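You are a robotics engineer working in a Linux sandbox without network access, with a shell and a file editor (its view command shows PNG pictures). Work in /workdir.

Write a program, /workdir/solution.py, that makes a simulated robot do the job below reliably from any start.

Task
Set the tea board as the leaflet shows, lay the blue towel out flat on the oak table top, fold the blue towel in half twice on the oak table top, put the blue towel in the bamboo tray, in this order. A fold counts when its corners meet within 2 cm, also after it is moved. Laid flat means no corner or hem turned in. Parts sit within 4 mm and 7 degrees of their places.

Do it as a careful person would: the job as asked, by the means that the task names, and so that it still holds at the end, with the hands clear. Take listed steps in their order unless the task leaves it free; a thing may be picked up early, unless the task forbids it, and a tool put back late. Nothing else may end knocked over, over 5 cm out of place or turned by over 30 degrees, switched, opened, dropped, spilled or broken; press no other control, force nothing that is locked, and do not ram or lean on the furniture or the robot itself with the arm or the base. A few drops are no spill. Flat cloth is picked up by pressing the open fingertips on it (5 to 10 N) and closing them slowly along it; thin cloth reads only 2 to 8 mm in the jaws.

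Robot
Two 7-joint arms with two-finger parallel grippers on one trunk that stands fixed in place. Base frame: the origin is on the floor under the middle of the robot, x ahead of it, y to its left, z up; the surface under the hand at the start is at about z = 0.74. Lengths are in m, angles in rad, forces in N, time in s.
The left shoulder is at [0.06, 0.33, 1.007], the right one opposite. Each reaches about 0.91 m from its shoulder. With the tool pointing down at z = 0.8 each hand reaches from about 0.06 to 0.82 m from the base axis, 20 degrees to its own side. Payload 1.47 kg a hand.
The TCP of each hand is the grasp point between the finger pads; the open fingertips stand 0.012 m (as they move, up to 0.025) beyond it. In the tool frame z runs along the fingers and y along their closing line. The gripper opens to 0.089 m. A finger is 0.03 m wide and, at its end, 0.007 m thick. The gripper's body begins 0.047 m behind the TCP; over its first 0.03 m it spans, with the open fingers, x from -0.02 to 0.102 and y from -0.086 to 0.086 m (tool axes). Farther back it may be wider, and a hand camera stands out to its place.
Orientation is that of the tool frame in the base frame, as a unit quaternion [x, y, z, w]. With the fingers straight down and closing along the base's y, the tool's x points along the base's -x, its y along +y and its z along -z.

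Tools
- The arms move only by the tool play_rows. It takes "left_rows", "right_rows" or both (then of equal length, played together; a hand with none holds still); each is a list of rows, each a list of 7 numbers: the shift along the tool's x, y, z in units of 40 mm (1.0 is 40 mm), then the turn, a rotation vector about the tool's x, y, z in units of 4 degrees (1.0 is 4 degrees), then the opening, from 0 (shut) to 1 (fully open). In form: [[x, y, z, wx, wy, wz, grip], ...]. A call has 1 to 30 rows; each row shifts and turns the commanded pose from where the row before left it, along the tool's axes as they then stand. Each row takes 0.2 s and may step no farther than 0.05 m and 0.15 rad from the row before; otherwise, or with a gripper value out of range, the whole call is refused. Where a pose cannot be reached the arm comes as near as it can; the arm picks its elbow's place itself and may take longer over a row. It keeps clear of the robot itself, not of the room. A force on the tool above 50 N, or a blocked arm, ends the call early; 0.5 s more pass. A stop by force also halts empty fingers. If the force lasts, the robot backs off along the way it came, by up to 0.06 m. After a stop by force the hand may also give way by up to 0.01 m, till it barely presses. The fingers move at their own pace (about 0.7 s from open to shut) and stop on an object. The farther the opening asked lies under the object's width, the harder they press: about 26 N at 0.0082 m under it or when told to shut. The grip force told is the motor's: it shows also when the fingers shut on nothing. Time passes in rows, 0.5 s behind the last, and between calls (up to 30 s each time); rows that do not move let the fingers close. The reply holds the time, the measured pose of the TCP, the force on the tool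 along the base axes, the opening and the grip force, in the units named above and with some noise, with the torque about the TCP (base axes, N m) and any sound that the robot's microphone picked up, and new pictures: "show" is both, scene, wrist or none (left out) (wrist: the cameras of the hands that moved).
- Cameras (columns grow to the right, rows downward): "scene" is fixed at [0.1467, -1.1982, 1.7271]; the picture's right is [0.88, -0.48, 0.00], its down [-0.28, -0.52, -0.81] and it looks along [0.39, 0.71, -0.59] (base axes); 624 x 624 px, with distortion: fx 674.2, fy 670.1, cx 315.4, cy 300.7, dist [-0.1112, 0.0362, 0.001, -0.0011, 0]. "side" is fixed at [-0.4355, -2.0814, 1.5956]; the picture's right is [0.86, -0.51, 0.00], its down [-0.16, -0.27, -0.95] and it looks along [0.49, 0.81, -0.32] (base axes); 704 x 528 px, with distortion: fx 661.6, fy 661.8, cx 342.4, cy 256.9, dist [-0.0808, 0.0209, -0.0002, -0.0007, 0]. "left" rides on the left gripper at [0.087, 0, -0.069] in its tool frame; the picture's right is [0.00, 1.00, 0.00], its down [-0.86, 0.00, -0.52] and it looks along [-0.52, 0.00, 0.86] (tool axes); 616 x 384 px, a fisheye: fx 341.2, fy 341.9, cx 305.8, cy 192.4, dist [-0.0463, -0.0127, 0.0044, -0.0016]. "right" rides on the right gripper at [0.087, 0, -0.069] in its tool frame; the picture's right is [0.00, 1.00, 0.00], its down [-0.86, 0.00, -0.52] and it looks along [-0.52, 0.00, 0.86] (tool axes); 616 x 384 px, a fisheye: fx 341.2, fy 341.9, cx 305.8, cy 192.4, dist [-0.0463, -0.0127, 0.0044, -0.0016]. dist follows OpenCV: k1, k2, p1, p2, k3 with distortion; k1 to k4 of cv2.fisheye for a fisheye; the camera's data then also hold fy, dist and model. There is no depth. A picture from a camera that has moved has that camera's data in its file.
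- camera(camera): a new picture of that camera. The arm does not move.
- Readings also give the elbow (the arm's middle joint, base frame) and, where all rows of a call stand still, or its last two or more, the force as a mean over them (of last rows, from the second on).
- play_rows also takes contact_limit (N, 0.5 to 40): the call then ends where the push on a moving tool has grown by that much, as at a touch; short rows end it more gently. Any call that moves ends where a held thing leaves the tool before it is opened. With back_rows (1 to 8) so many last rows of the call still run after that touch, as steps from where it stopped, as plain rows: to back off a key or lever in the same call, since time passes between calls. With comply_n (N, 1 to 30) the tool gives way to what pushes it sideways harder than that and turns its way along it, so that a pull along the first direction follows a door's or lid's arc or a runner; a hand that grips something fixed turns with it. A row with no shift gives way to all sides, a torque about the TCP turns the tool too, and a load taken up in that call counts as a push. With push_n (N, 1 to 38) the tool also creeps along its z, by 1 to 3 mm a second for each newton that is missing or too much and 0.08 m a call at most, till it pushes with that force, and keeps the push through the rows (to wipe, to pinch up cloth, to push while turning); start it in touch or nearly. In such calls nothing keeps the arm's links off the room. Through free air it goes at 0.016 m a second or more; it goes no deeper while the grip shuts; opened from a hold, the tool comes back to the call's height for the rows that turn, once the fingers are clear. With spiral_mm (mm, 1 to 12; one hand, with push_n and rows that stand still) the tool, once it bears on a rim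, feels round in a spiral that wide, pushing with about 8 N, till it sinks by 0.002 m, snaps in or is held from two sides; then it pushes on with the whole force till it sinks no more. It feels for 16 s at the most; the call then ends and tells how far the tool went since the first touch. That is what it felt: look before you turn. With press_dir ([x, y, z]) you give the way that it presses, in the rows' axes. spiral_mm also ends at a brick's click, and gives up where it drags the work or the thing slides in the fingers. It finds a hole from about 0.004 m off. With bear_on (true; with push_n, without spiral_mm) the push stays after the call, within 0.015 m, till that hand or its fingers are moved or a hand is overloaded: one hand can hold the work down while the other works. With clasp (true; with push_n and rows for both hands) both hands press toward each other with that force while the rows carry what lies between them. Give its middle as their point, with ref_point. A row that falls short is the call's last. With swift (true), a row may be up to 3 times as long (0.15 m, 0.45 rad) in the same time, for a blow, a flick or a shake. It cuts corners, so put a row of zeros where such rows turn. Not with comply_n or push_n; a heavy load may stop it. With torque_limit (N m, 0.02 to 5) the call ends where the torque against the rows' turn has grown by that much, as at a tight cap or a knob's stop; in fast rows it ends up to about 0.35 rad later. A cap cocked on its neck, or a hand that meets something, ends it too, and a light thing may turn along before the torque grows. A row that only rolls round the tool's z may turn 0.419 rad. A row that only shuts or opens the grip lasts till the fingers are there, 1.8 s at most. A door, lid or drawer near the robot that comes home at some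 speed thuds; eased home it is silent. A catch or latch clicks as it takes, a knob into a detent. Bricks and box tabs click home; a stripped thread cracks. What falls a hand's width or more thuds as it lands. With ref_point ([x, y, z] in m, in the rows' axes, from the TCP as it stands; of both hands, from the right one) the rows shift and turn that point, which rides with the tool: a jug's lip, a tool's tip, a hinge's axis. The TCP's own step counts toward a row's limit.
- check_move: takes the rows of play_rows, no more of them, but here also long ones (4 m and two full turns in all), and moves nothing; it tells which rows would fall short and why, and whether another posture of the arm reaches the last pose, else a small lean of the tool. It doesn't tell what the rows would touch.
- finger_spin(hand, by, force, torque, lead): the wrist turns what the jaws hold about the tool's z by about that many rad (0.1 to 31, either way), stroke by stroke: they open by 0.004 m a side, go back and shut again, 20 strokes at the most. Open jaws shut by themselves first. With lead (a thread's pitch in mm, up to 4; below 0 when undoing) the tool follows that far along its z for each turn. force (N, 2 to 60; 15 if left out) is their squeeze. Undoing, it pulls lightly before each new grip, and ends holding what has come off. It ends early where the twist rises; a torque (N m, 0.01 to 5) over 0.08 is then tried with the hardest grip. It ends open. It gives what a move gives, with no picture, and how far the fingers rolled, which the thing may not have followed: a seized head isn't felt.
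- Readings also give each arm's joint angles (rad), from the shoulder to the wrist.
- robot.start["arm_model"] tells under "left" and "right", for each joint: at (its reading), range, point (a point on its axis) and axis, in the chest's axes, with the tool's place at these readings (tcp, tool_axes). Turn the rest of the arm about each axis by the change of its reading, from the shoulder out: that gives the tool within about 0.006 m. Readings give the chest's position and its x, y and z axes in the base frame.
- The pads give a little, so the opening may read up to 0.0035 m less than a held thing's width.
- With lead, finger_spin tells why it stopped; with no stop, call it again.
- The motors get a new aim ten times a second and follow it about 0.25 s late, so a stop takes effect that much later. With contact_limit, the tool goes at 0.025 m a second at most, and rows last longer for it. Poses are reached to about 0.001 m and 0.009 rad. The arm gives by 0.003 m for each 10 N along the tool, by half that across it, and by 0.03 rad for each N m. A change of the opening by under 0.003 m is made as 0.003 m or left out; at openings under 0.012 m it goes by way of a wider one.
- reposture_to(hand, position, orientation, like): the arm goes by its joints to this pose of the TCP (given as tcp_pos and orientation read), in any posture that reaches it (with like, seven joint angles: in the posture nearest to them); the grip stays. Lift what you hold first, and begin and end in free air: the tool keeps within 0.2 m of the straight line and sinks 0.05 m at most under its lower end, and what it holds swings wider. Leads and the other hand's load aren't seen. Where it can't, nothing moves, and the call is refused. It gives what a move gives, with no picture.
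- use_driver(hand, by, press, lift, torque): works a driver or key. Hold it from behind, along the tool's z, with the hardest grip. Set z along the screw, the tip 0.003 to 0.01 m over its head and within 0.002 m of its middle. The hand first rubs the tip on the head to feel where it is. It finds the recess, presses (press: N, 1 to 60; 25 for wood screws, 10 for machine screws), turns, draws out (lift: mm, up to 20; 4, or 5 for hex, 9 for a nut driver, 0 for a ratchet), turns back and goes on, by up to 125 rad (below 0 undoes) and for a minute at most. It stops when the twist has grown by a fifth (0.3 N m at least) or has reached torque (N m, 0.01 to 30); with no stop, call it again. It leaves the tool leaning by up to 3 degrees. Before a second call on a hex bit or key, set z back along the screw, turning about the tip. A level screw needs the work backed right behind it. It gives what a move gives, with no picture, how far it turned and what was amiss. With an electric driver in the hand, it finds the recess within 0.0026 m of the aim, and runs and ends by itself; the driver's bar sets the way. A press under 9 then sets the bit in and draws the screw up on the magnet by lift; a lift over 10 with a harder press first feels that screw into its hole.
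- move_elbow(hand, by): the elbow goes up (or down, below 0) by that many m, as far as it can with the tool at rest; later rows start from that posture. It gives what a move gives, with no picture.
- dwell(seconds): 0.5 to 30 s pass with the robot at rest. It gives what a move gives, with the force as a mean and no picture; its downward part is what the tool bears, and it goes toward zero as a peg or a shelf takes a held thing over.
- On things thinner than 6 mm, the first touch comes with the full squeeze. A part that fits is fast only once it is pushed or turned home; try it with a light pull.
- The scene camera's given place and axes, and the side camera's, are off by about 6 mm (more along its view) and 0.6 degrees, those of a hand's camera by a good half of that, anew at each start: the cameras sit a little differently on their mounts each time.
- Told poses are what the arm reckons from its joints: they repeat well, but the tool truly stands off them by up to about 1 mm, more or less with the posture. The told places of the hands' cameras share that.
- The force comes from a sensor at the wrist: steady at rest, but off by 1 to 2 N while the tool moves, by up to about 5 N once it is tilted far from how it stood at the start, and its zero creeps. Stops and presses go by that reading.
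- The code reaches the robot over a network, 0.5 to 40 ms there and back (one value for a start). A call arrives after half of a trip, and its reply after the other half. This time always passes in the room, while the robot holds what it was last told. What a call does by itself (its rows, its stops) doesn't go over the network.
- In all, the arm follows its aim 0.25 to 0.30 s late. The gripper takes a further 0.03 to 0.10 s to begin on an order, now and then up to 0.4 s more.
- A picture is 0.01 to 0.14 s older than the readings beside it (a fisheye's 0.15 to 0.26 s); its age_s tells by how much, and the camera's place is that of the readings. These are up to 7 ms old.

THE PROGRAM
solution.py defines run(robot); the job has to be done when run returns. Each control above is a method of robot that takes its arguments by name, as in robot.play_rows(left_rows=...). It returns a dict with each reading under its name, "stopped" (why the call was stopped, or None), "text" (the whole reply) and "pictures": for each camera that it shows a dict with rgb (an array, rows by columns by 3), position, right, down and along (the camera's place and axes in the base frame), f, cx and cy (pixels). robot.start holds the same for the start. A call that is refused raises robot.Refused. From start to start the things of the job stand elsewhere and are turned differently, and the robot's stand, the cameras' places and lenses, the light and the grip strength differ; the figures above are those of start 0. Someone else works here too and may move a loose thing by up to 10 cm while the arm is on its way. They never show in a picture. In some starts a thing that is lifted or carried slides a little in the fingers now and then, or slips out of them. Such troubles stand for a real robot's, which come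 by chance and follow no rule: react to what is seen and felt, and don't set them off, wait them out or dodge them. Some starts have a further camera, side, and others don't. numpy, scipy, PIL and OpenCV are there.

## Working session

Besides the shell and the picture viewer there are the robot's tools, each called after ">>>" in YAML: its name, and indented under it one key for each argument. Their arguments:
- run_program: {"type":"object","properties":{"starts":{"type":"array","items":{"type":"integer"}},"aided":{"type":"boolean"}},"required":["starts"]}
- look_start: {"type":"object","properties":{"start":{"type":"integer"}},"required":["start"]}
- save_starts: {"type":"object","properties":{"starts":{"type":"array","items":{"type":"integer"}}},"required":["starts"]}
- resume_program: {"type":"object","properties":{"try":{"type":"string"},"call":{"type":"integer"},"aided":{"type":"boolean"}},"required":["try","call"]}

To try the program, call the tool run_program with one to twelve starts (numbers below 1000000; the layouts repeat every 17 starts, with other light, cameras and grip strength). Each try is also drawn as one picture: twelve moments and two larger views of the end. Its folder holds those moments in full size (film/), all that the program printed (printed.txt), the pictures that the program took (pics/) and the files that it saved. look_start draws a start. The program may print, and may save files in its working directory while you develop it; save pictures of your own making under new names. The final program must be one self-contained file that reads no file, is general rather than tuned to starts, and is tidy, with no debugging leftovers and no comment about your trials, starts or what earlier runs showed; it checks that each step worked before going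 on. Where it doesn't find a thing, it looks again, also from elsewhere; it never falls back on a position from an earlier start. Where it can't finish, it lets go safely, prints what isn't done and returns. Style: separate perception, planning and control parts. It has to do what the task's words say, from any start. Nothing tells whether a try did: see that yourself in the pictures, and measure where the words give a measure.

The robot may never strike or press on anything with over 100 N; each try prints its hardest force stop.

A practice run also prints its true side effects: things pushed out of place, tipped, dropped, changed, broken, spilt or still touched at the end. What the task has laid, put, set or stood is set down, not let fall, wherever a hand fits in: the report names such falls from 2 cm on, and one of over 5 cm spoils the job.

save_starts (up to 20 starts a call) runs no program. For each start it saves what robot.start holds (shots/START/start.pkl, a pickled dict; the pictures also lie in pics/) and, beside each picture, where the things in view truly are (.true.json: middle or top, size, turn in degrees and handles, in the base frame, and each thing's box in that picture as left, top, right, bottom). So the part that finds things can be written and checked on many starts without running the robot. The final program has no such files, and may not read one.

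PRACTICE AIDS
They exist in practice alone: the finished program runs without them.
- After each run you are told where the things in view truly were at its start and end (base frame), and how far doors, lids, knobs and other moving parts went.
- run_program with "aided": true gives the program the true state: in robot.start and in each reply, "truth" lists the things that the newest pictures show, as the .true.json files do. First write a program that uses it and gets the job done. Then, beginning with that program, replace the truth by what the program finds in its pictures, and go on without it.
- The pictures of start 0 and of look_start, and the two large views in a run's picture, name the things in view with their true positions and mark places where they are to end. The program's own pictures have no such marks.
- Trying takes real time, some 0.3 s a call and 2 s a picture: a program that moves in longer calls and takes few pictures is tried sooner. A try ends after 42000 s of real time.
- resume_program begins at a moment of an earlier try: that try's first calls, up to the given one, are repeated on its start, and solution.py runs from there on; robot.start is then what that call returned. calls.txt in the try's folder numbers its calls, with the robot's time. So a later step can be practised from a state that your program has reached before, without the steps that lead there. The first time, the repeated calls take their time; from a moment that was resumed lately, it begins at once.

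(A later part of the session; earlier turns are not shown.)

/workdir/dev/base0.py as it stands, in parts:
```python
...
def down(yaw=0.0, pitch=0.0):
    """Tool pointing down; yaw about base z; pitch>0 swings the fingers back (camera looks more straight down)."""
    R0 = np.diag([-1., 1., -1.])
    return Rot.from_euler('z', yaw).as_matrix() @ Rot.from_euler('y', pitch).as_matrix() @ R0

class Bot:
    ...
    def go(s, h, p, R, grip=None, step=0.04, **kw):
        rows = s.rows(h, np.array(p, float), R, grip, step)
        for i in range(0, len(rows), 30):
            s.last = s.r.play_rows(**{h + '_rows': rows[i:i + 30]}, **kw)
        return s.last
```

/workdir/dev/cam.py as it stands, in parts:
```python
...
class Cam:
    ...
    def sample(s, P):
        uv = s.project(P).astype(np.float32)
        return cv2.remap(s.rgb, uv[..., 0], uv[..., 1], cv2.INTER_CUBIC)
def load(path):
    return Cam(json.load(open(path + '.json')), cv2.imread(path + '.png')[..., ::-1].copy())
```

View /tmp/a.png

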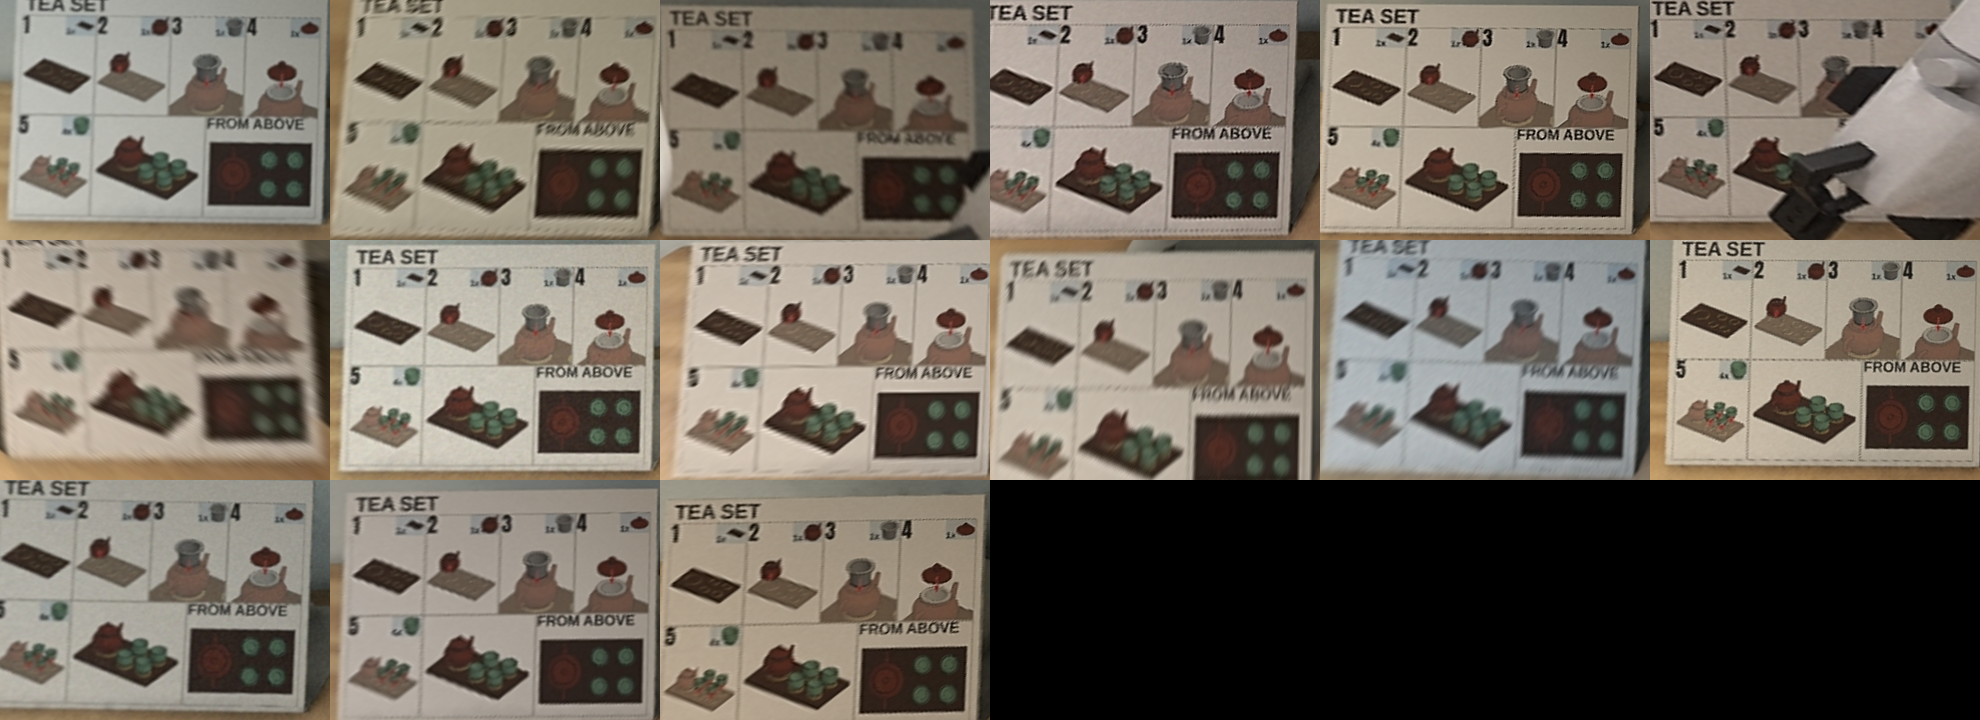

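>>> run_program:
  starts: [4]
  aided: true

```text
start 4: the program ran to its end; ended at 20 s after 10 calls; force stops 0; side effects: tea cloth is still touched; picture: runs/003_start4/film.png
truly, at the start (base frame, m): tea board middle [0.55, -0.218, 0.748], turned -85.0 degrees; clay teapot middle [0.38, -0.404, 0.772], turned -16.0 degrees; tea infuser middle [0.306, -0.269, 0.759], turned -91.0 degrees; teapot lid middle [0.391, -0.273, 0.756], turned -101.0 degrees; tea cup middle [0.283, -0.054, 0.76], turned -82.0 degrees; tea cup middle [0.386, -0.04, 0.76], turned 117.0 degrees; tea cup middle [0.307, -0.181, 0.76], turned -143.0 degrees; tea cup middle [0.391, -0.184, 0.76], turned -125.0 degrees; blue towel middle [0.441, 0.11, 0.759], its own corners [[0.48, 0.161, 0.741], [0.463, 0.041, 0.741], [0.437, 0.128, 0.787], [0.421, 0.226, 0.741]], 26% lying open; oak table top top [0.565, 0.01, 0.74], turned -90.0 degrees; cloth tray top [0.38, 0.36, 0.745], turned -90.0 degrees; bamboo tray middle [0.38, 0.36, 0.751], turned -90.0 degrees; tea set leaflet middle [0.776, -0.229, 0.873], turned -88.0 degrees
truly, at the end (base frame, m): tea board middle [0.55, -0.218, 0.748], turned -85.0 degrees; clay teapot middle [0.38, -0.404, 0.772], turned -16.0 degrees; tea infuser middle [0.306, -0.269, 0.759], turned -91.0 degrees; teapot lid middle [0.391, -0.273, 0.756], turned -101.0 degrees; tea cup middle [0.283, -0.054, 0.76], turned -82.0 degrees; tea cup middle [0.386, -0.04, 0.76], turned 117.0 degrees; tea cup middle [0.307, -0.181, 0.76], turned -143.0 degrees; tea cup middle [0.391, -0.184, 0.76], turned -125.0 degrees; blue towel middle [0.452, 0.137, 1.045], its own corners [[0.481, 0.173, 0.977], [0.453, 0.125, 0.858], [0.415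, 0.089, 0.991], [0.467, 0.145, 1.159]], 15% lying open; oak table top top [0.565, 0.01, 0.74], turned -90.0 degrees; cloth tray top [0.38, 0.36, 0.745], turned -90.0 degrees; tea set leaflet middle [0.776, -0.229, 0.873], turned -88.0 degrees
 t=1.4 None [0.4619, 0.1099, 0.9006] F [0.2, 0.5, 0.7] op 0.0889 ff 0.4 real 7.9
     [[0.48, 0.161, 0.741], [0.463, 0.041, 0.741], [0.437, 0.128, 0.787], [0.421, 0.226, 0.741]] 0.26 0.798
 t=2.7 None [0.4244, 0.2009, 0.8004] F [-0.1, -0.2, 0.0] op 0.0308 ff 0.0 real 17.3
     [[0.48, 0.161, 0.741], [0.463, 0.041, 0.741], [0.437, 0.128, 0.787], [0.421, 0.226, 0.741]] 0.26 0.798
touch t=5.1 stopped in row 9 (left hand): the force on the tool changed by as much as was asked; the commanded pose now lies on the row's line, as far along as the tool got [0.425, 0.2014, 0.7671] F [-0.1, 0.1, 1.3] op 0.0308 ff 0.0 real 47.5
     ["stopped in row 9 (left hand): the force on the tool changed by as much as was asked; the commanded pose now lies on the row's line, as far along as the tool got"]
     [[0.493, 0.162, 0.741], [0.463, 0.041, 0.741], [0.436, 0.128, 0.787], [0.425, 0.234, 0.741]] 0.28 0.799
pinch t=10.1 None [0.4264, 0.2012, 0.7668] F [0.3, 1.0, 6.3] op 0.002 ff 27.9 real 135.1
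     [[0.498, 0.162, 0.741], [0.464, 0.042, 0.741], [0.426, 0.137, 0.789], [0.425, 0.216, 0.741]] 0.28 0.802
lift t=11.2 None [0.4236, 0.2023, 0.8163] F [-0.1, 0.0, -0.1] op 0.002 ff 28.0 real 160.0
     [[0.491, 0.17, 0.741], [0.464, 0.042, 0.741], [0.41, 0.143, 0.787], [0.438, 0.2, 0.755]] 0.29 0.805
lift t=14.6 None [0.4402, 0.1382, 1.2195] F [-0.3, 0.1, 0.3] op 0.002 ff 27.8 real 219.6
     [[0.473, 0.17, 0.978], [0.447, 0.139, 0.859], [0.392, 0.087, 0.99], [0.467, 0.145, 1.159]] 0.15 1.21
look t=17.1 None [0.4003, -0.1713, 1.0046] F [-0.3, -0.1, -0.8] op 0.0889 ff 0.1 real 265.2
     [[0.483, 0.172, 0.977], [0.448, 0.127, 0.859], [0.42, 0.092, 0.991], [0.467, 0.145, 1.159]] 0.15 1.21
 t=19.7 None [0.4396, 0.1386, 1.2191] F [-0.1, -0.2, 0.0] op 0.002 ff 27.4 real 295.9
     [[0.481, 0.173, 0.977], [0.453, 0.125, 0.858], [0.415, 0.089, 0.991], [0.467, 0.145, 1.159]] 0.15 1.21
```

```bash
cd /workdir; ls runs/003_start4/pics | grep png | tr '\n' ' '; cat > dev/mont.py <<'EOF'
import cv2,numpy as np,sys
def mont(paths,out,cols=3,w=616,h=384):
    ims=[]
    for p in paths:
        i=cv2.imread(p) if isinstance(p,str) else p
        s=min(w/i.shape[1],h/i.shape[0]); i=cv2.resize(i,None,fx=s,fy=s,interpolation=cv2.INTER_CUBIC if s>1 else cv2.INTER_AREA)
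        c=np.zeros((h,w,3),np.uint8); c[:i.shape[0],:i.shape[1]]=i[:h,:w]
        if isinstance(p,str): cv2.putText(c,p.split('/')[-1][:-4],(4,14),0,0.5,(0,255,255),1)
        ims.append(c)
    while len(ims)%cols: ims.append(np.zeros_like(ims[0]))
    cv2.imwrite(out,np.vstack([np.hstack(ims[i:i+cols]) for i in range(0,len(ims),cols)]))
if __name__=='__main__':
    mont(sys.argv[4:],'/tmp/a.png',int(sys.argv[1]),int(sys.argv[2]),int(sys.argv[3]))
EOF
python3 dev/mont.py 3 616 384 $(ls runs/003_start4/pics/*.png | grep -v 000_)
```

```text
000_left.png 000_right.png 000_scene.png 000_side.png 001_left.png 002_left.png 003_left.png 005_left.png 006_left.png 006_scene.png 007_left.png 007_scene.png 008_right.png 008_scene.png 010_right.png 011_side.png 
```

View /tmp/a.png

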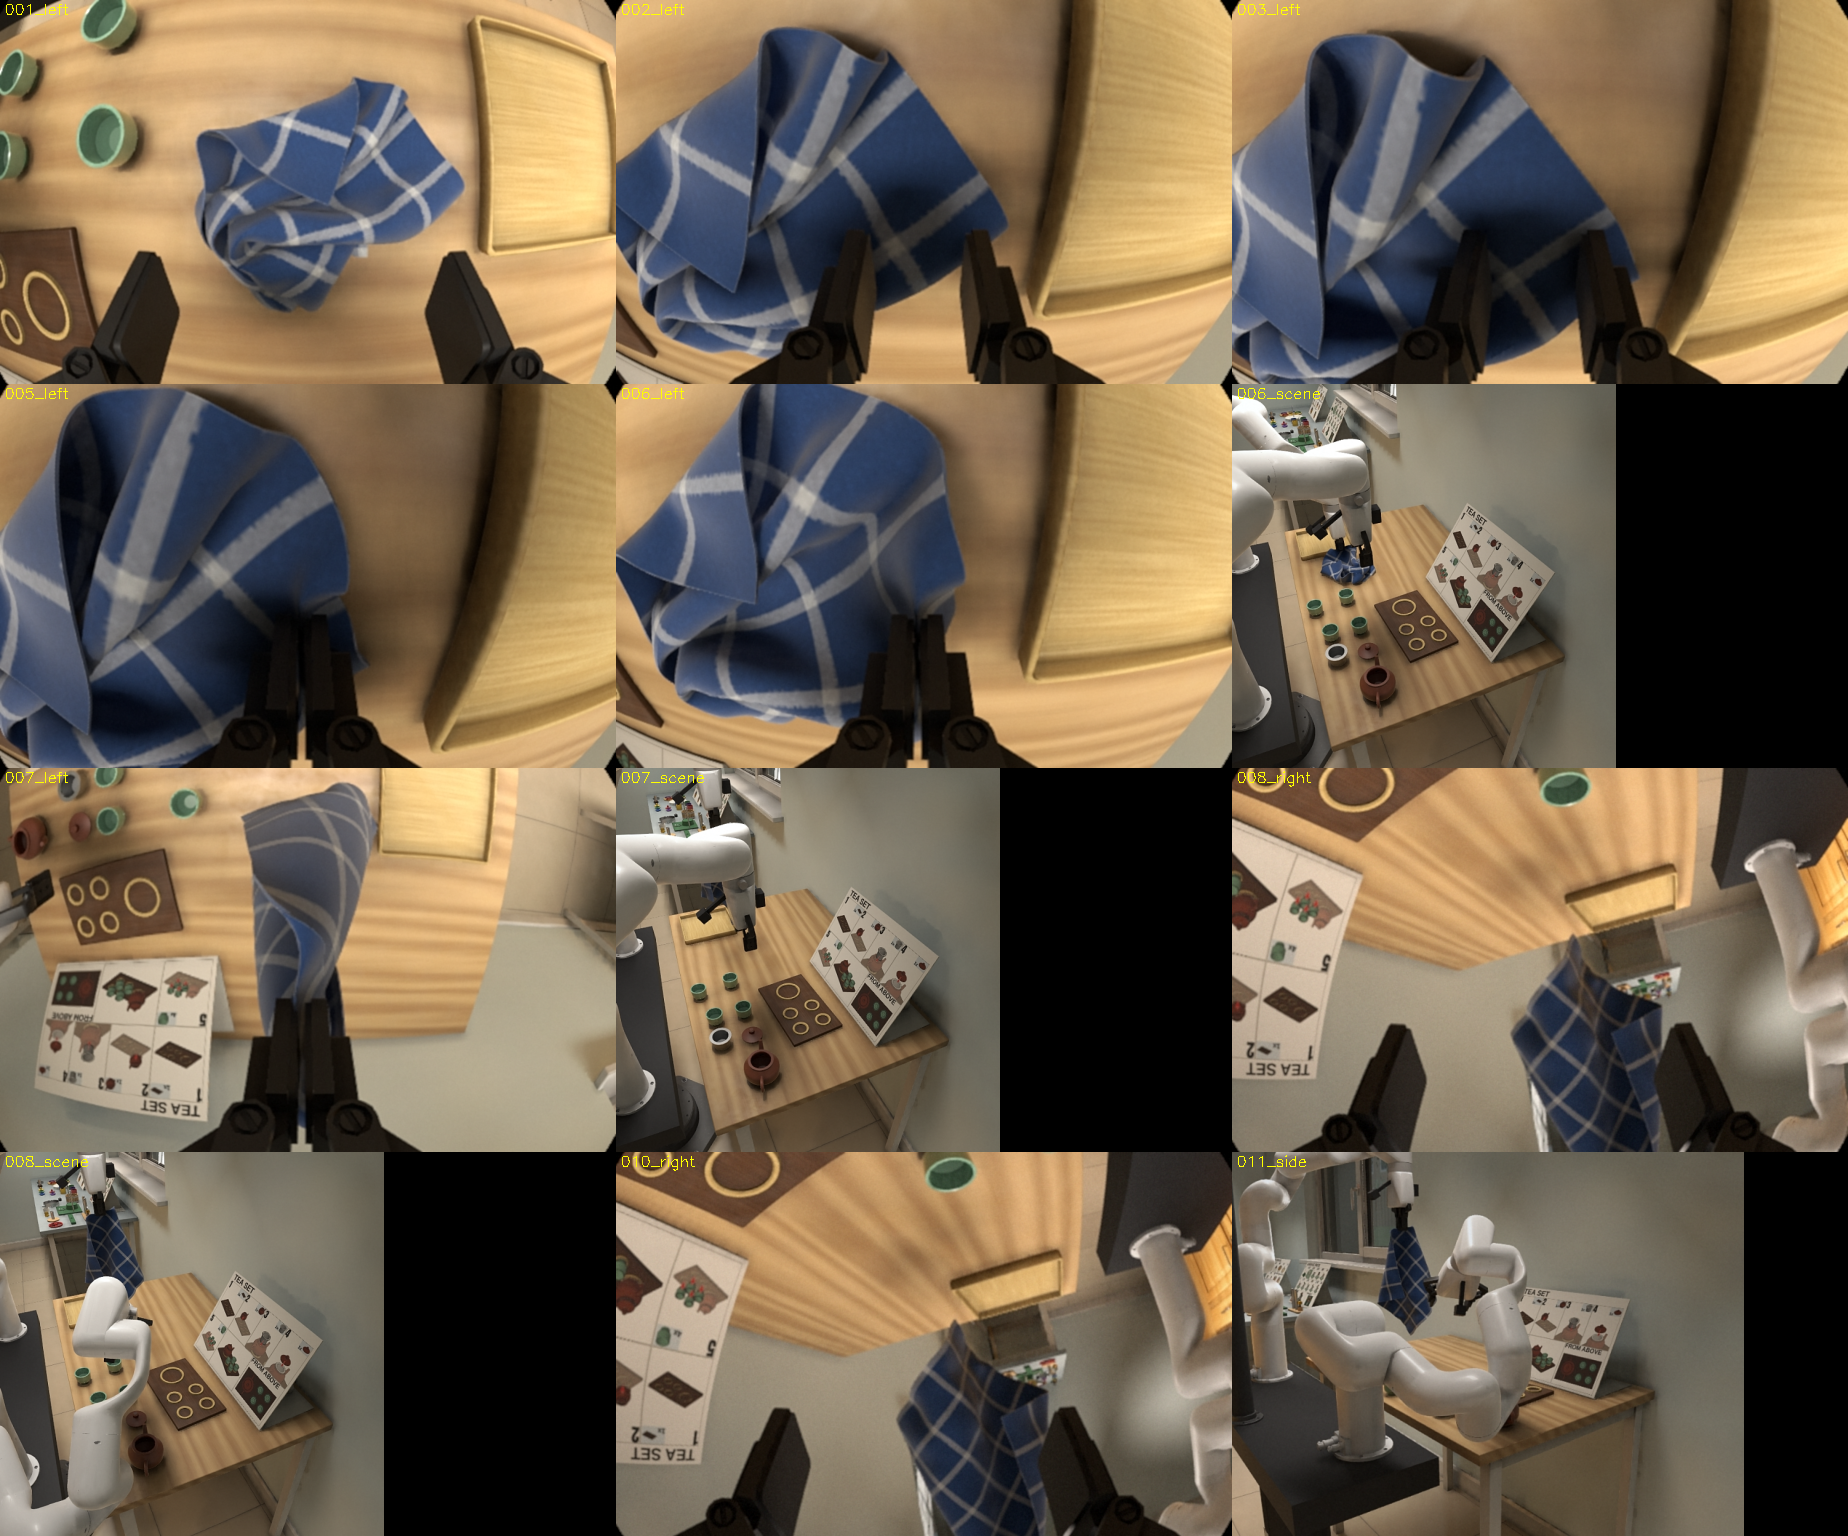

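```bash
cd /workdir; cat dev/base0.py > solution.py; cat >> solution.py <<'EOF'
T0=time.time()
CAM=np.array([0.087,0,-0.069]); ALONG=np.array([-0.515,0,0.857])
def look(b, target, dist, yaw, pitch, side=0.0):
    R=down(yaw,pitch)
    p=np.array(target)-R@ALONG*dist-R@CAM
    r=b.go('right',p,R,show='wrist')
    r=b.r.play_rows(right_rows=[[0,0,0,0,0,0,1]]); b.last=r
    r2=b.r.camera(camera='right')
    print(r['time'], '%.1f'%(time.time()-T0), r['right_tcp_pos'], p.round(4), r['stopped'])
def run(robot):
    b = Bot(robot)
    print(time.time())
    tr={t['name']:t for t in robot.start['truth']}
    bd=np.array(tr['tea board']['centre']); pot=np.array(tr['clay teapot']['centre']); lid=np.array(tr['teapot lid']['centre']); inf=np.array(tr['tea infuser']['centre'])
    look(b,bd,0.28,0,0.5)
    look(b,bd,0.28,-1.57,0.5)
    look(b,pot,0.20,-1.57,0.5)
    look(b,pot,0.20,-1.57,-0.4)
    look(b,pot,0.24,-0.8,0.2)
    look(b,pot,0.20,0,-0.4)
    look(b,(lid+inf)/2,0.24,0,-0.3)
    look(b,(lid+inf)/2,0.22,0,0.5)
EOF
```

```text
(no output)
```

>>> run_program:
  starts: [0,1,13]
  aided: true

```text
start 0: the program ran to its end; ended at 24 s after 24 calls; force stops 0; side effects: none; picture: runs/004_start0/film.png
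truly, at the start (base frame, m): tea board middle [0.66, -0.407, 0.748], turned -89.0 degrees; clay teapot middle [0.502, -0.495, 0.772], turned 179.0 degrees; tea infuser middle [0.403, -0.421, 0.759], turned -100.0 degrees; teapot lid middle [0.495, -0.362, 0.756], turned -91.0 degrees; tea cup middle [0.496, -0.182, 0.76], turned 107.0 degrees; tea cup middle [0.408, -0.296, 0.76], turned 3.0 degrees; tea cup middle [0.609, -0.19, 0.76], turned 135.0 degrees; tea cup middle [0.499, -0.28, 0.76], turned -60.0 degrees; blue towel middle [0.584, -0.027, 0.759], its own corners [[0.627, 0.016, 0.748], [0.61, -0.097, 0.741], [0.575, -0.031, 0.787], [0.605, 0.104, 0.741]], 29% lying open; oak table top top [0.665, -0.09, 0.74], turned -90.0 degrees; cloth tray top [0.48, 0.26, 0.745], turned -90.0 degrees; bamboo tray middle [0.48, 0.26, 0.751], turned -90.0 degrees; tea set leaflet middle [0.87, -0.343, 0.873], turned -87.0 degrees
truly, at the end (base frame, m): tea board middle [0.66, -0.407, 0.748], turned -89.0 degrees; clay teapot middle [0.502, -0.495, 0.772], turned 179.0 degrees; tea infuser middle [0.403, -0.421, 0.759], turned -100.0 degrees; teapot lid middle [0.495, -0.362, 0.756], turned -91.0 degrees; tea cup middle [0.496, -0.182, 0.76], turned 107.0 degrees; tea cup middle [0.408, -0.296, 0.76], turned 3.0 degrees; tea cup middle [0.609, -0.19, 0.76], turned 135.0 degrees; tea cup middle [0.499, -0.28, 0.76], turned -60.0 degrees; blue towel middle [0.584, -0.027, 0.759], its own corners [[0.627, 0.016, 0.748], [0.61, -0.097, 0.741], [0.575, -0.031, 0.787], [0.605, 0.104, 0.741]], 29% lying open; oak table top top [0.665, -0.09, 0.74], turned -90.0 degrees; cloth tray top [0.48, 0.26, 0.745], turned -90.0 degrees; bamboo tray middle [0.48, 0.26, 0.751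], turned -90.0 degrees; tea set leaflet middle [0.87, -0.343, 0.873], turned -87.0 degrees
1798420919.628803
3.9 16.6 [0.653, -0.3788, 0.9378] [ 0.6918 -0.407   0.9255] None
7.7 38.7 [0.6603, -0.4387, 0.9255] [ 0.66   -0.4388  0.9255] None
10.0 51.9 [0.5018, -0.5292, 0.8696] [ 0.502  -0.5301  0.8695] None
12.6 65.2 [0.5021, -0.4409, 0.8596] [ 0.502  -0.4404  0.8601] None
15.3 79.9 [0.4954, -0.4886, 0.914] [ 0.4959 -0.4887  0.9132] None
19.2 101.4 [0.4477, -0.4951, 0.8601] [ 0.4474 -0.495   0.8601] None
21.3 113.0 [0.3732, -0.3918, 0.877] [ 0.3736 -0.3915  0.8773] None
23.8 127.6 [0.4829, -0.3912, 0.875] [ 0.4832 -0.3915  0.875 ] None

start 1: the program ran to its end; ended at 23 s after 24 calls; force stops 0; side effects: none; picture: runs/004_start1/film.png
truly, at the start (base frame, m): tea board middle [0.586, -0.259, 0.748], turned -88.0 degrees; clay teapot middle [0.46, -0.466, 0.772], turned 97.0 degrees; tea infuser middle [0.346, -0.331, 0.759], turned -95.0 degrees; teapot lid middle [0.444, -0.339, 0.756], turned -156.0 degrees; tea cup middle [0.362, -0.011, 0.76], turned 138.0 degrees; tea cup middle [0.393, -0.112, 0.76], turned -116.0 degrees; tea cup middle [0.362, -0.211, 0.76], turned 48.0 degrees; tea cup middle [0.447, -0.191, 0.76], turned -73.0 degrees; blue towel middle [0.537, 0.049, 0.759], its own corners [[0.562, 0.103, 0.744], [0.569, -0.014, 0.741], [0.537, 0.038, 0.794], [0.508, 0.179, 0.741]], 26% lying open; oak table top top [0.615, -0.04, 0.74], turned -90.0 degrees; cloth tray top [0.43, 0.31, 0.745], turned -90.0 degrees; bamboo tray middle [0.43, 0.31, 0.751], turned -90.0 degrees; tea set leaflet middle [0.819, -0.229, 0.873], turned -91.0 degrees
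truly, at the end (base frame, m): tea board middle [0.586, -0.259, 0.748], turned -88.0 degrees; clay teapot middle [0.46, -0.466, 0.772], turned 97.0 degrees; tea infuser middle [0.346, -0.331, 0.759], turned -95.0 degrees; teapot lid middle [0.444, -0.339, 0.756], turned -156.0 degrees; tea cup middle [0.362, -0.011, 0.76], turned 138.0 degrees; tea cup middle [0.393, -0.112, 0.76], turned -116.0 degrees; tea cup middle [0.362, -0.211, 0.76], turned 48.0 degrees; tea cup middle [0.447, -0.191, 0.76], turned -73.0 degrees; blue towel middle [0.537, 0.049, 0.759], its own corners [[0.562, 0.103, 0.744], [0.569, -0.014, 0.741], [0.537, 0.038, 0.794], [0.508, 0.179, 0.741]], 26% lying open; oak table top top [0.615, -0.04, 0.74], turned -90.0 degrees; cloth tray top [0.43, 0.31, 0.745], turned -90.0 degrees; bamboo tray middle [0.43, 0.31, 0.751], turned -90.0 degrees; tea set leaflet middle [0.819, -0.229, 0.873], turned -91.0 degrees
1798420919.8999708
3.1 12.9 [0.6178, -0.2594, 0.9256] [ 0.6178 -0.259   0.9255] None
6.8 32.7 [0.586, -0.2903, 0.9249] [ 0.586  -0.2908  0.9255] None
9.5 48.2 [0.46, -0.5012, 0.8714] [ 0.46   -0.5011  0.8695] None
12.2 61.7 [0.4594, -0.4111, 0.86] [ 0.46   -0.4114  0.8601] None
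14.9 76.2 [0.4545, -0.46, 0.9133] [ 0.4539 -0.4597  0.9132] None
17.8 91.8 [0.4049, -0.4663, 0.8607] [ 0.4054 -0.466   0.8601] None
20.1 105.2 [0.3195, -0.335, 0.8767] [ 0.3196 -0.335   0.8773] None
22.7 120.4 [0.4298, -0.3343, 0.875] [ 0.4292 -0.335   0.875 ] None

start 13: the program ran to its end; ended at 26 s after 24 calls; force stops 0; side effects: none; picture: runs/004_start13/film.png
truly, at the start (base frame, m): tea board middle [0.636, -0.327, 0.748], turned -90.0 degrees; clay teapot middle [0.44, -0.492, 0.772], turned 136.0 degrees; tea infuser middle [0.401, -0.34, 0.759], turned -84.0 degrees; teapot lid middle [0.501, -0.28, 0.756], turned -84.0 degrees; tea cup middle [0.411, -0.169, 0.76], turned 63.0 degrees; tea cup middle [0.561, -0.086, 0.76], turned 121.0 degrees; tea cup middle [0.364, -0.246, 0.76], turned -100.0 degrees; tea cup middle [0.489, -0.197, 0.76], turned -83.0 degrees; blue towel middle [0.542, 0.053, 0.757], its own corners [[0.578, 0.115, 0.745], [0.584, -0.014, 0.741], [0.414, -0.001, 0.741], [0.52, 0.179, 0.741]], 31% lying open; oak table top top [0.665, -0.04, 0.74], turned -90.0 degrees; cloth tray top [0.48, 0.31, 0.745], turned -90.0 degrees; bamboo tray middle [0.48, 0.31, 0.751], turned -90.0 degrees
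truly, at the end (base frame, m): tea board middle [0.636, -0.327, 0.748], turned -90.0 degrees; clay teapot middle [0.44, -0.492, 0.772], turned 136.0 degrees; tea infuser middle [0.401, -0.34, 0.759], turned -84.0 degrees; teapot lid middle [0.501, -0.28, 0.756], turned -84.0 degrees; tea cup middle [0.411, -0.169, 0.76], turned 63.0 degrees; tea cup middle [0.561, -0.086, 0.76], turned 121.0 degrees; tea cup middle [0.364, -0.246, 0.76], turned -100.0 degrees; tea cup middle [0.489, -0.197, 0.76], turned -83.0 degrees; blue towel middle [0.542, 0.053, 0.757], its own corners [[0.578, 0.115, 0.745], [0.584, -0.014, 0.741], [0.414, -0.001, 0.741], [0.52, 0.179, 0.741]], 31% lying open; oak table top top [0.665, -0.04, 0.74], turned -90.0 degrees; cloth tray top [0.48, 0.31, 0.745], turned -90.0 degrees; bamboo tray middle [0.48, 0.31, 0.751], turned -90.0 degrees; tea set leaflet middle [0.833, -0.277, 0.873], turned -92.0 degrees
1798420920.1182454
3.7 16.5 [0.6413, -0.3131, 0.9409] [ 0.6678 -0.327   0.9255] None
7.4 37.1 [0.6361, -0.3589, 0.9258] [ 0.636  -0.3588  0.9255] None
11.8 57.0 [0.4402, -0.5267, 0.8687] [ 0.44   -0.5271  0.8695] None
14.6 71.7 [0.4403, -0.4375, 0.86] [ 0.44   -0.4374  0.8601] None
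17.5 87.9 [0.4337, -0.4864, 0.9136] [ 0.4339 -0.4857  0.9132] None
20.6 104.9 [0.3858, -0.4915, 0.8604] [ 0.3854 -0.492   0.8601] None
23.1 119.7 [0.3747, -0.3105, 0.8755] [ 0.3756 -0.31    0.8773] None
26.4 138.2 [0.4851, -0.3098, 0.876] [ 0.4852 -0.31    0.875 ] None
```

```bash
cd /workdir; ls runs; ls runs/004*/pics | grep png | tr '\n' ' '
```

```text
002_start0
003_start4
004_start0
004_start1
004_start13
000_left.png 000_right.png 000_scene.png 000_side.png 001_right.png 003_right.png 004_right.png 007_right.png 008_right.png 010_right.png 011_right.png 014_right.png 015_right.png 017_right.png 018_right.png 021_right.png 022_right.png 024_right.png 025_right.png 028_right.png 000_left.png 000_right.png 000_scene.png 000_side.png 001_right.png 003_right.png 004_right.png 007_right.png 008_right.png 010_right.png 011_right.png 014_right.png 015_right.png 017_right.png 018_right.png 021_right.png 022_right.png 024_right.png 025_right.png 028_right.png 000_left.png 000_right.png 000_scene.png 000_side.png 001_right.png 003_right.png 004_right.png 007_right.png 008_right.png 011_right.png 012_right.png 014_right.png 015_right.png 018_right.png 019_right.png 021_right.png 022_right.png 025_right.png 026_right.png 028_right.png 
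```

```bash
cd /workdir; P=runs/004_start1/pics; python3 dev/mont.py 2 924 576 $P/003_right.png $P/010_right.png $P/014_right.png $P/021_right.png $P/024_right.png $P/028_right.png
```

```text
(no output)
```

View /tmp/a.png

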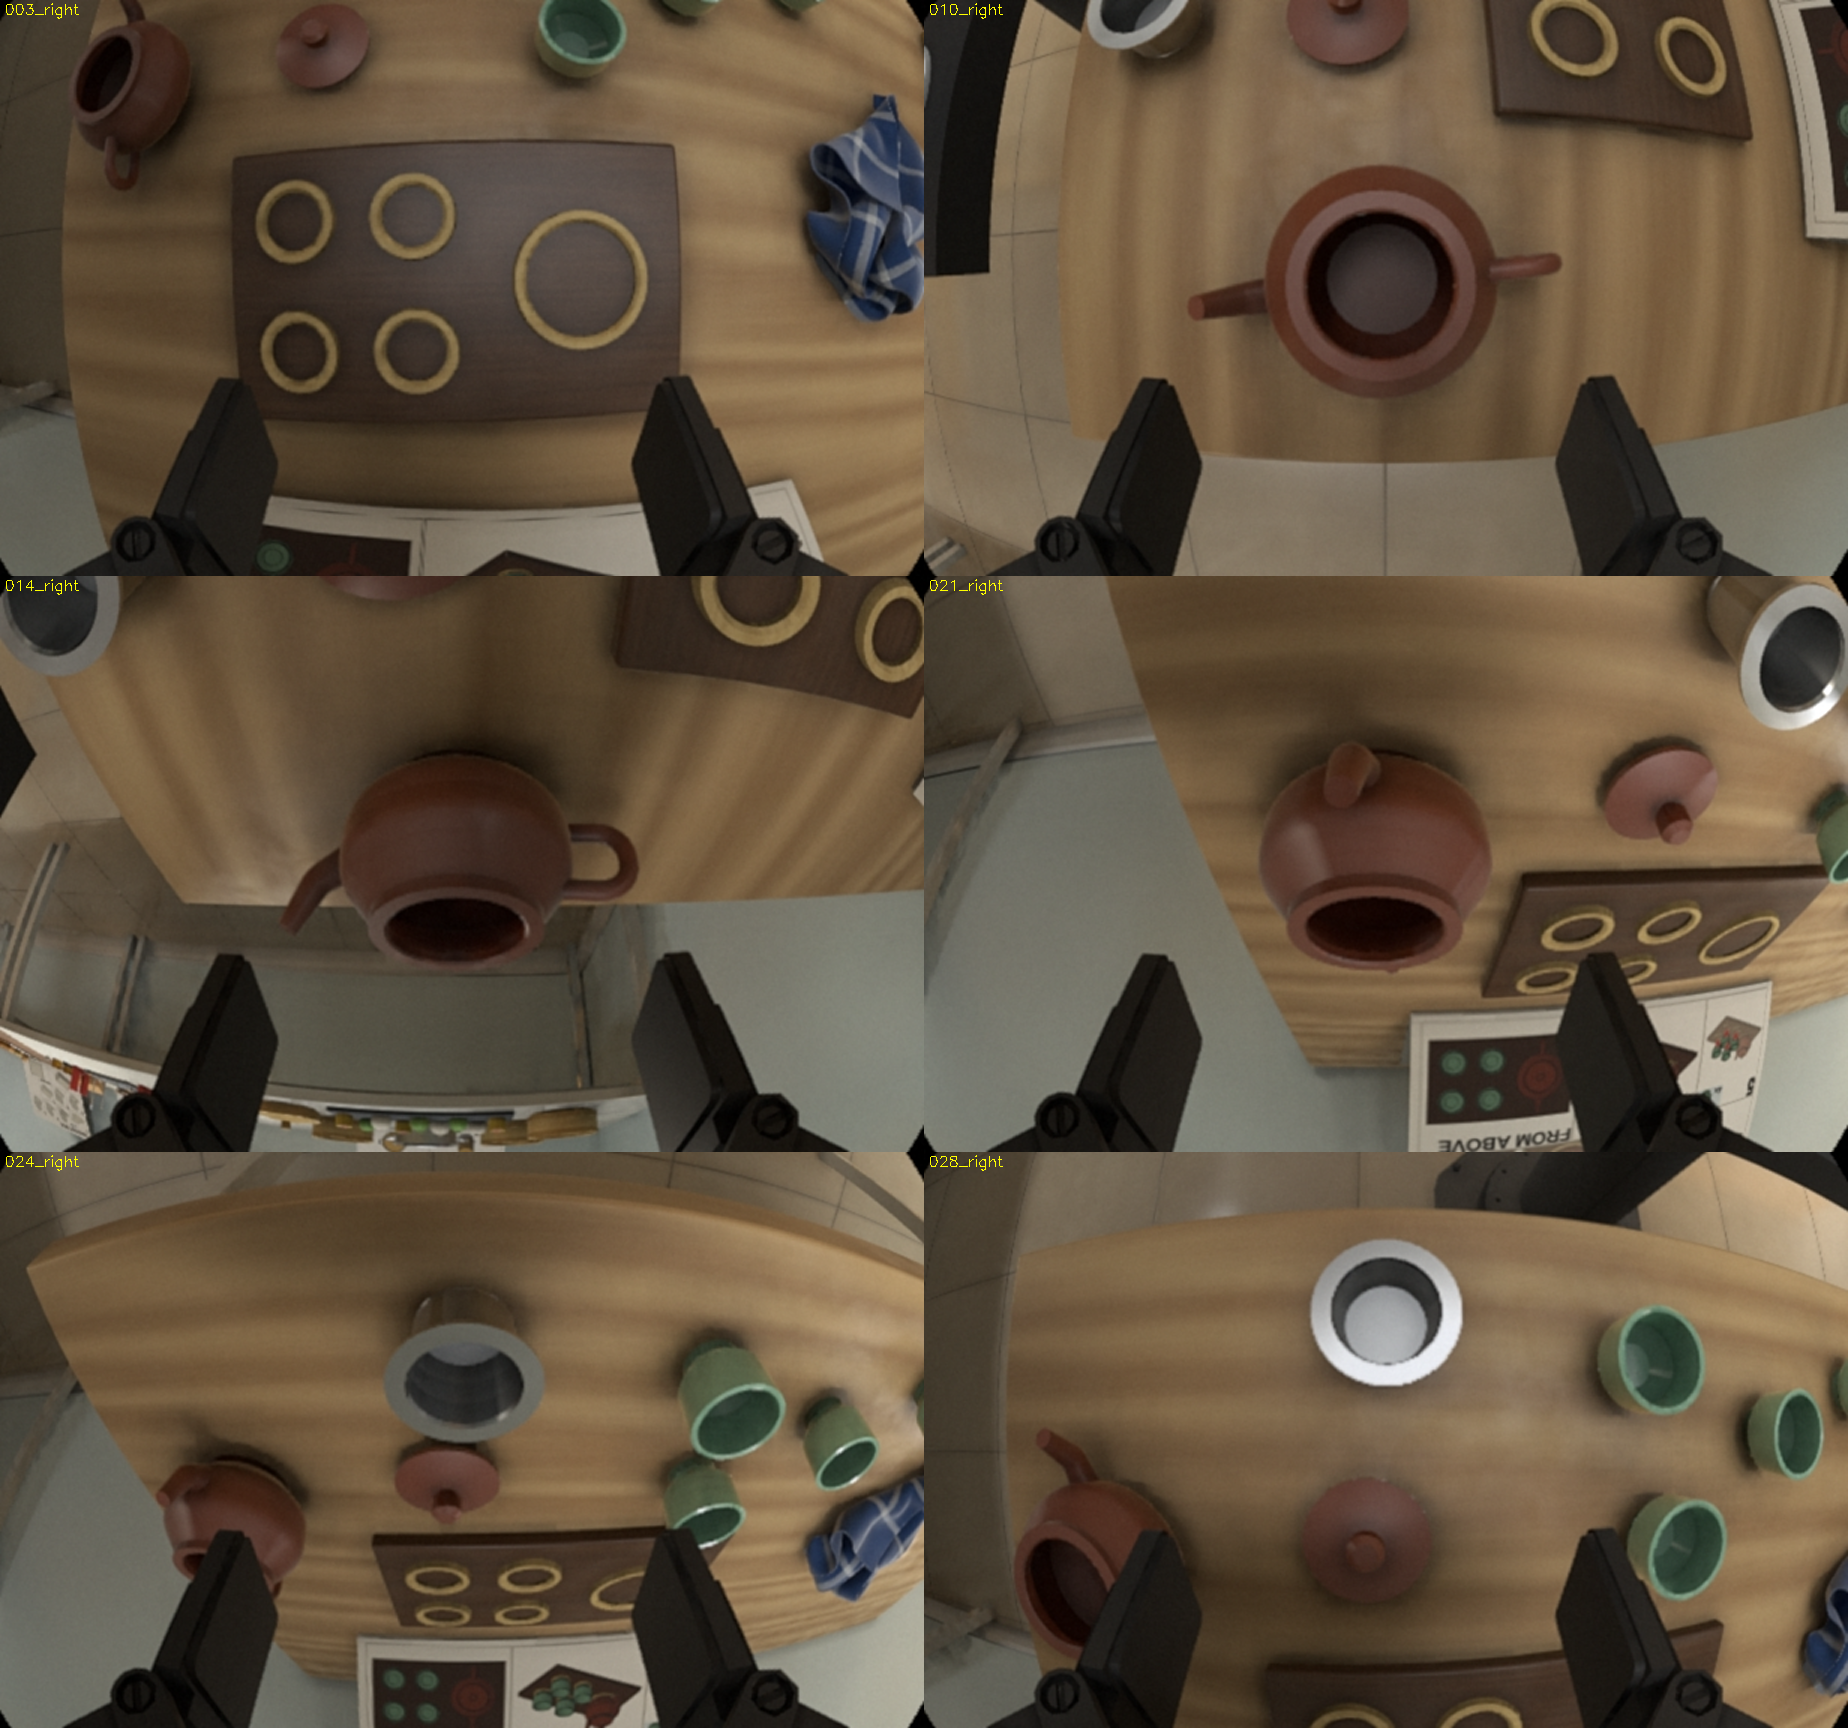

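```bash
cd /workdir; cat > /tmp/m.py <<'EOF'
import sys; sys.path.insert(0,'dev')
from cam import *
P='runs/004_start1/pics/'
def rect(n,o,u,v,w,h,res=0.00025):
    c=load(P+n+'_right'); o,u,v=map(np.array,(o,u,v))
    U,V=np.meshgrid(np.arange(-w,w,res),np.arange(h,-h,-res))
    im=c.sample(o+U[...,None]*u+V[...,None]*v)[...,::-1].copy()
    im=np.clip(im*1.5,0,255).astype(np.uint8)
    ov=im.copy()
    for k in np.arange(-0.15,0.151,0.01):
        x=int(round((k+w)/res)); y=int(round((h-k)/res)); col=(0,255,255) if abs(k)<1e-6 else (255,255,255)
        cv2.line(ov,(x,0),(x,9999),col,1); cv2.line(ov,(0,y),(9999,y),col,1)
    return cv2.addWeighted(im,0.7,ov,0.3,0)
a=np.radians(97+90); s=[np.cos(a),np.sin(a),0]; t=[-np.sin(a),np.cos(a),0]
A=rect('010',[0.46,-0.466,0.804],s,t,0.08,0.06)
B=rect('014',[0.46,-0.466,0.78],s,[0,0,1],0.08,0.06)
C=rect('028',[0.346,-0.331,0.778],[1,0,0],[0,1,0],0.04,0.06)
D=rect('024',[0.444,-0.339,0.76],[0,1,0],[0,0,1],0.04,0.06)
a=np.radians(-88); s=[np.cos(a),np.sin(a),0]; t=[-np.sin(a),np.cos(a),0]
E=rect('003',[0.586,-0.259,0.757],s,t,0.14,0.08)
F=rect('028',[0.447,-0.191,0.781],[1,0,0],[0,1,0],0.04,0.08)
G=rect('024',[0.362,-0.211,0.76],[-0.6,0.8,0],[0,0,1],0.06,0.08)
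r1=np.hstack([A,B,C,D]); r2=np.hstack([E,F,G]); w=min(r1.shape[1],r2.shape[1])
cv2.imwrite('/tmp/a.png',np.vstack([r1[:,:w],r2[:,:w]]))
EOF
python3 /tmp/m.py
```

```text
(no output)
```

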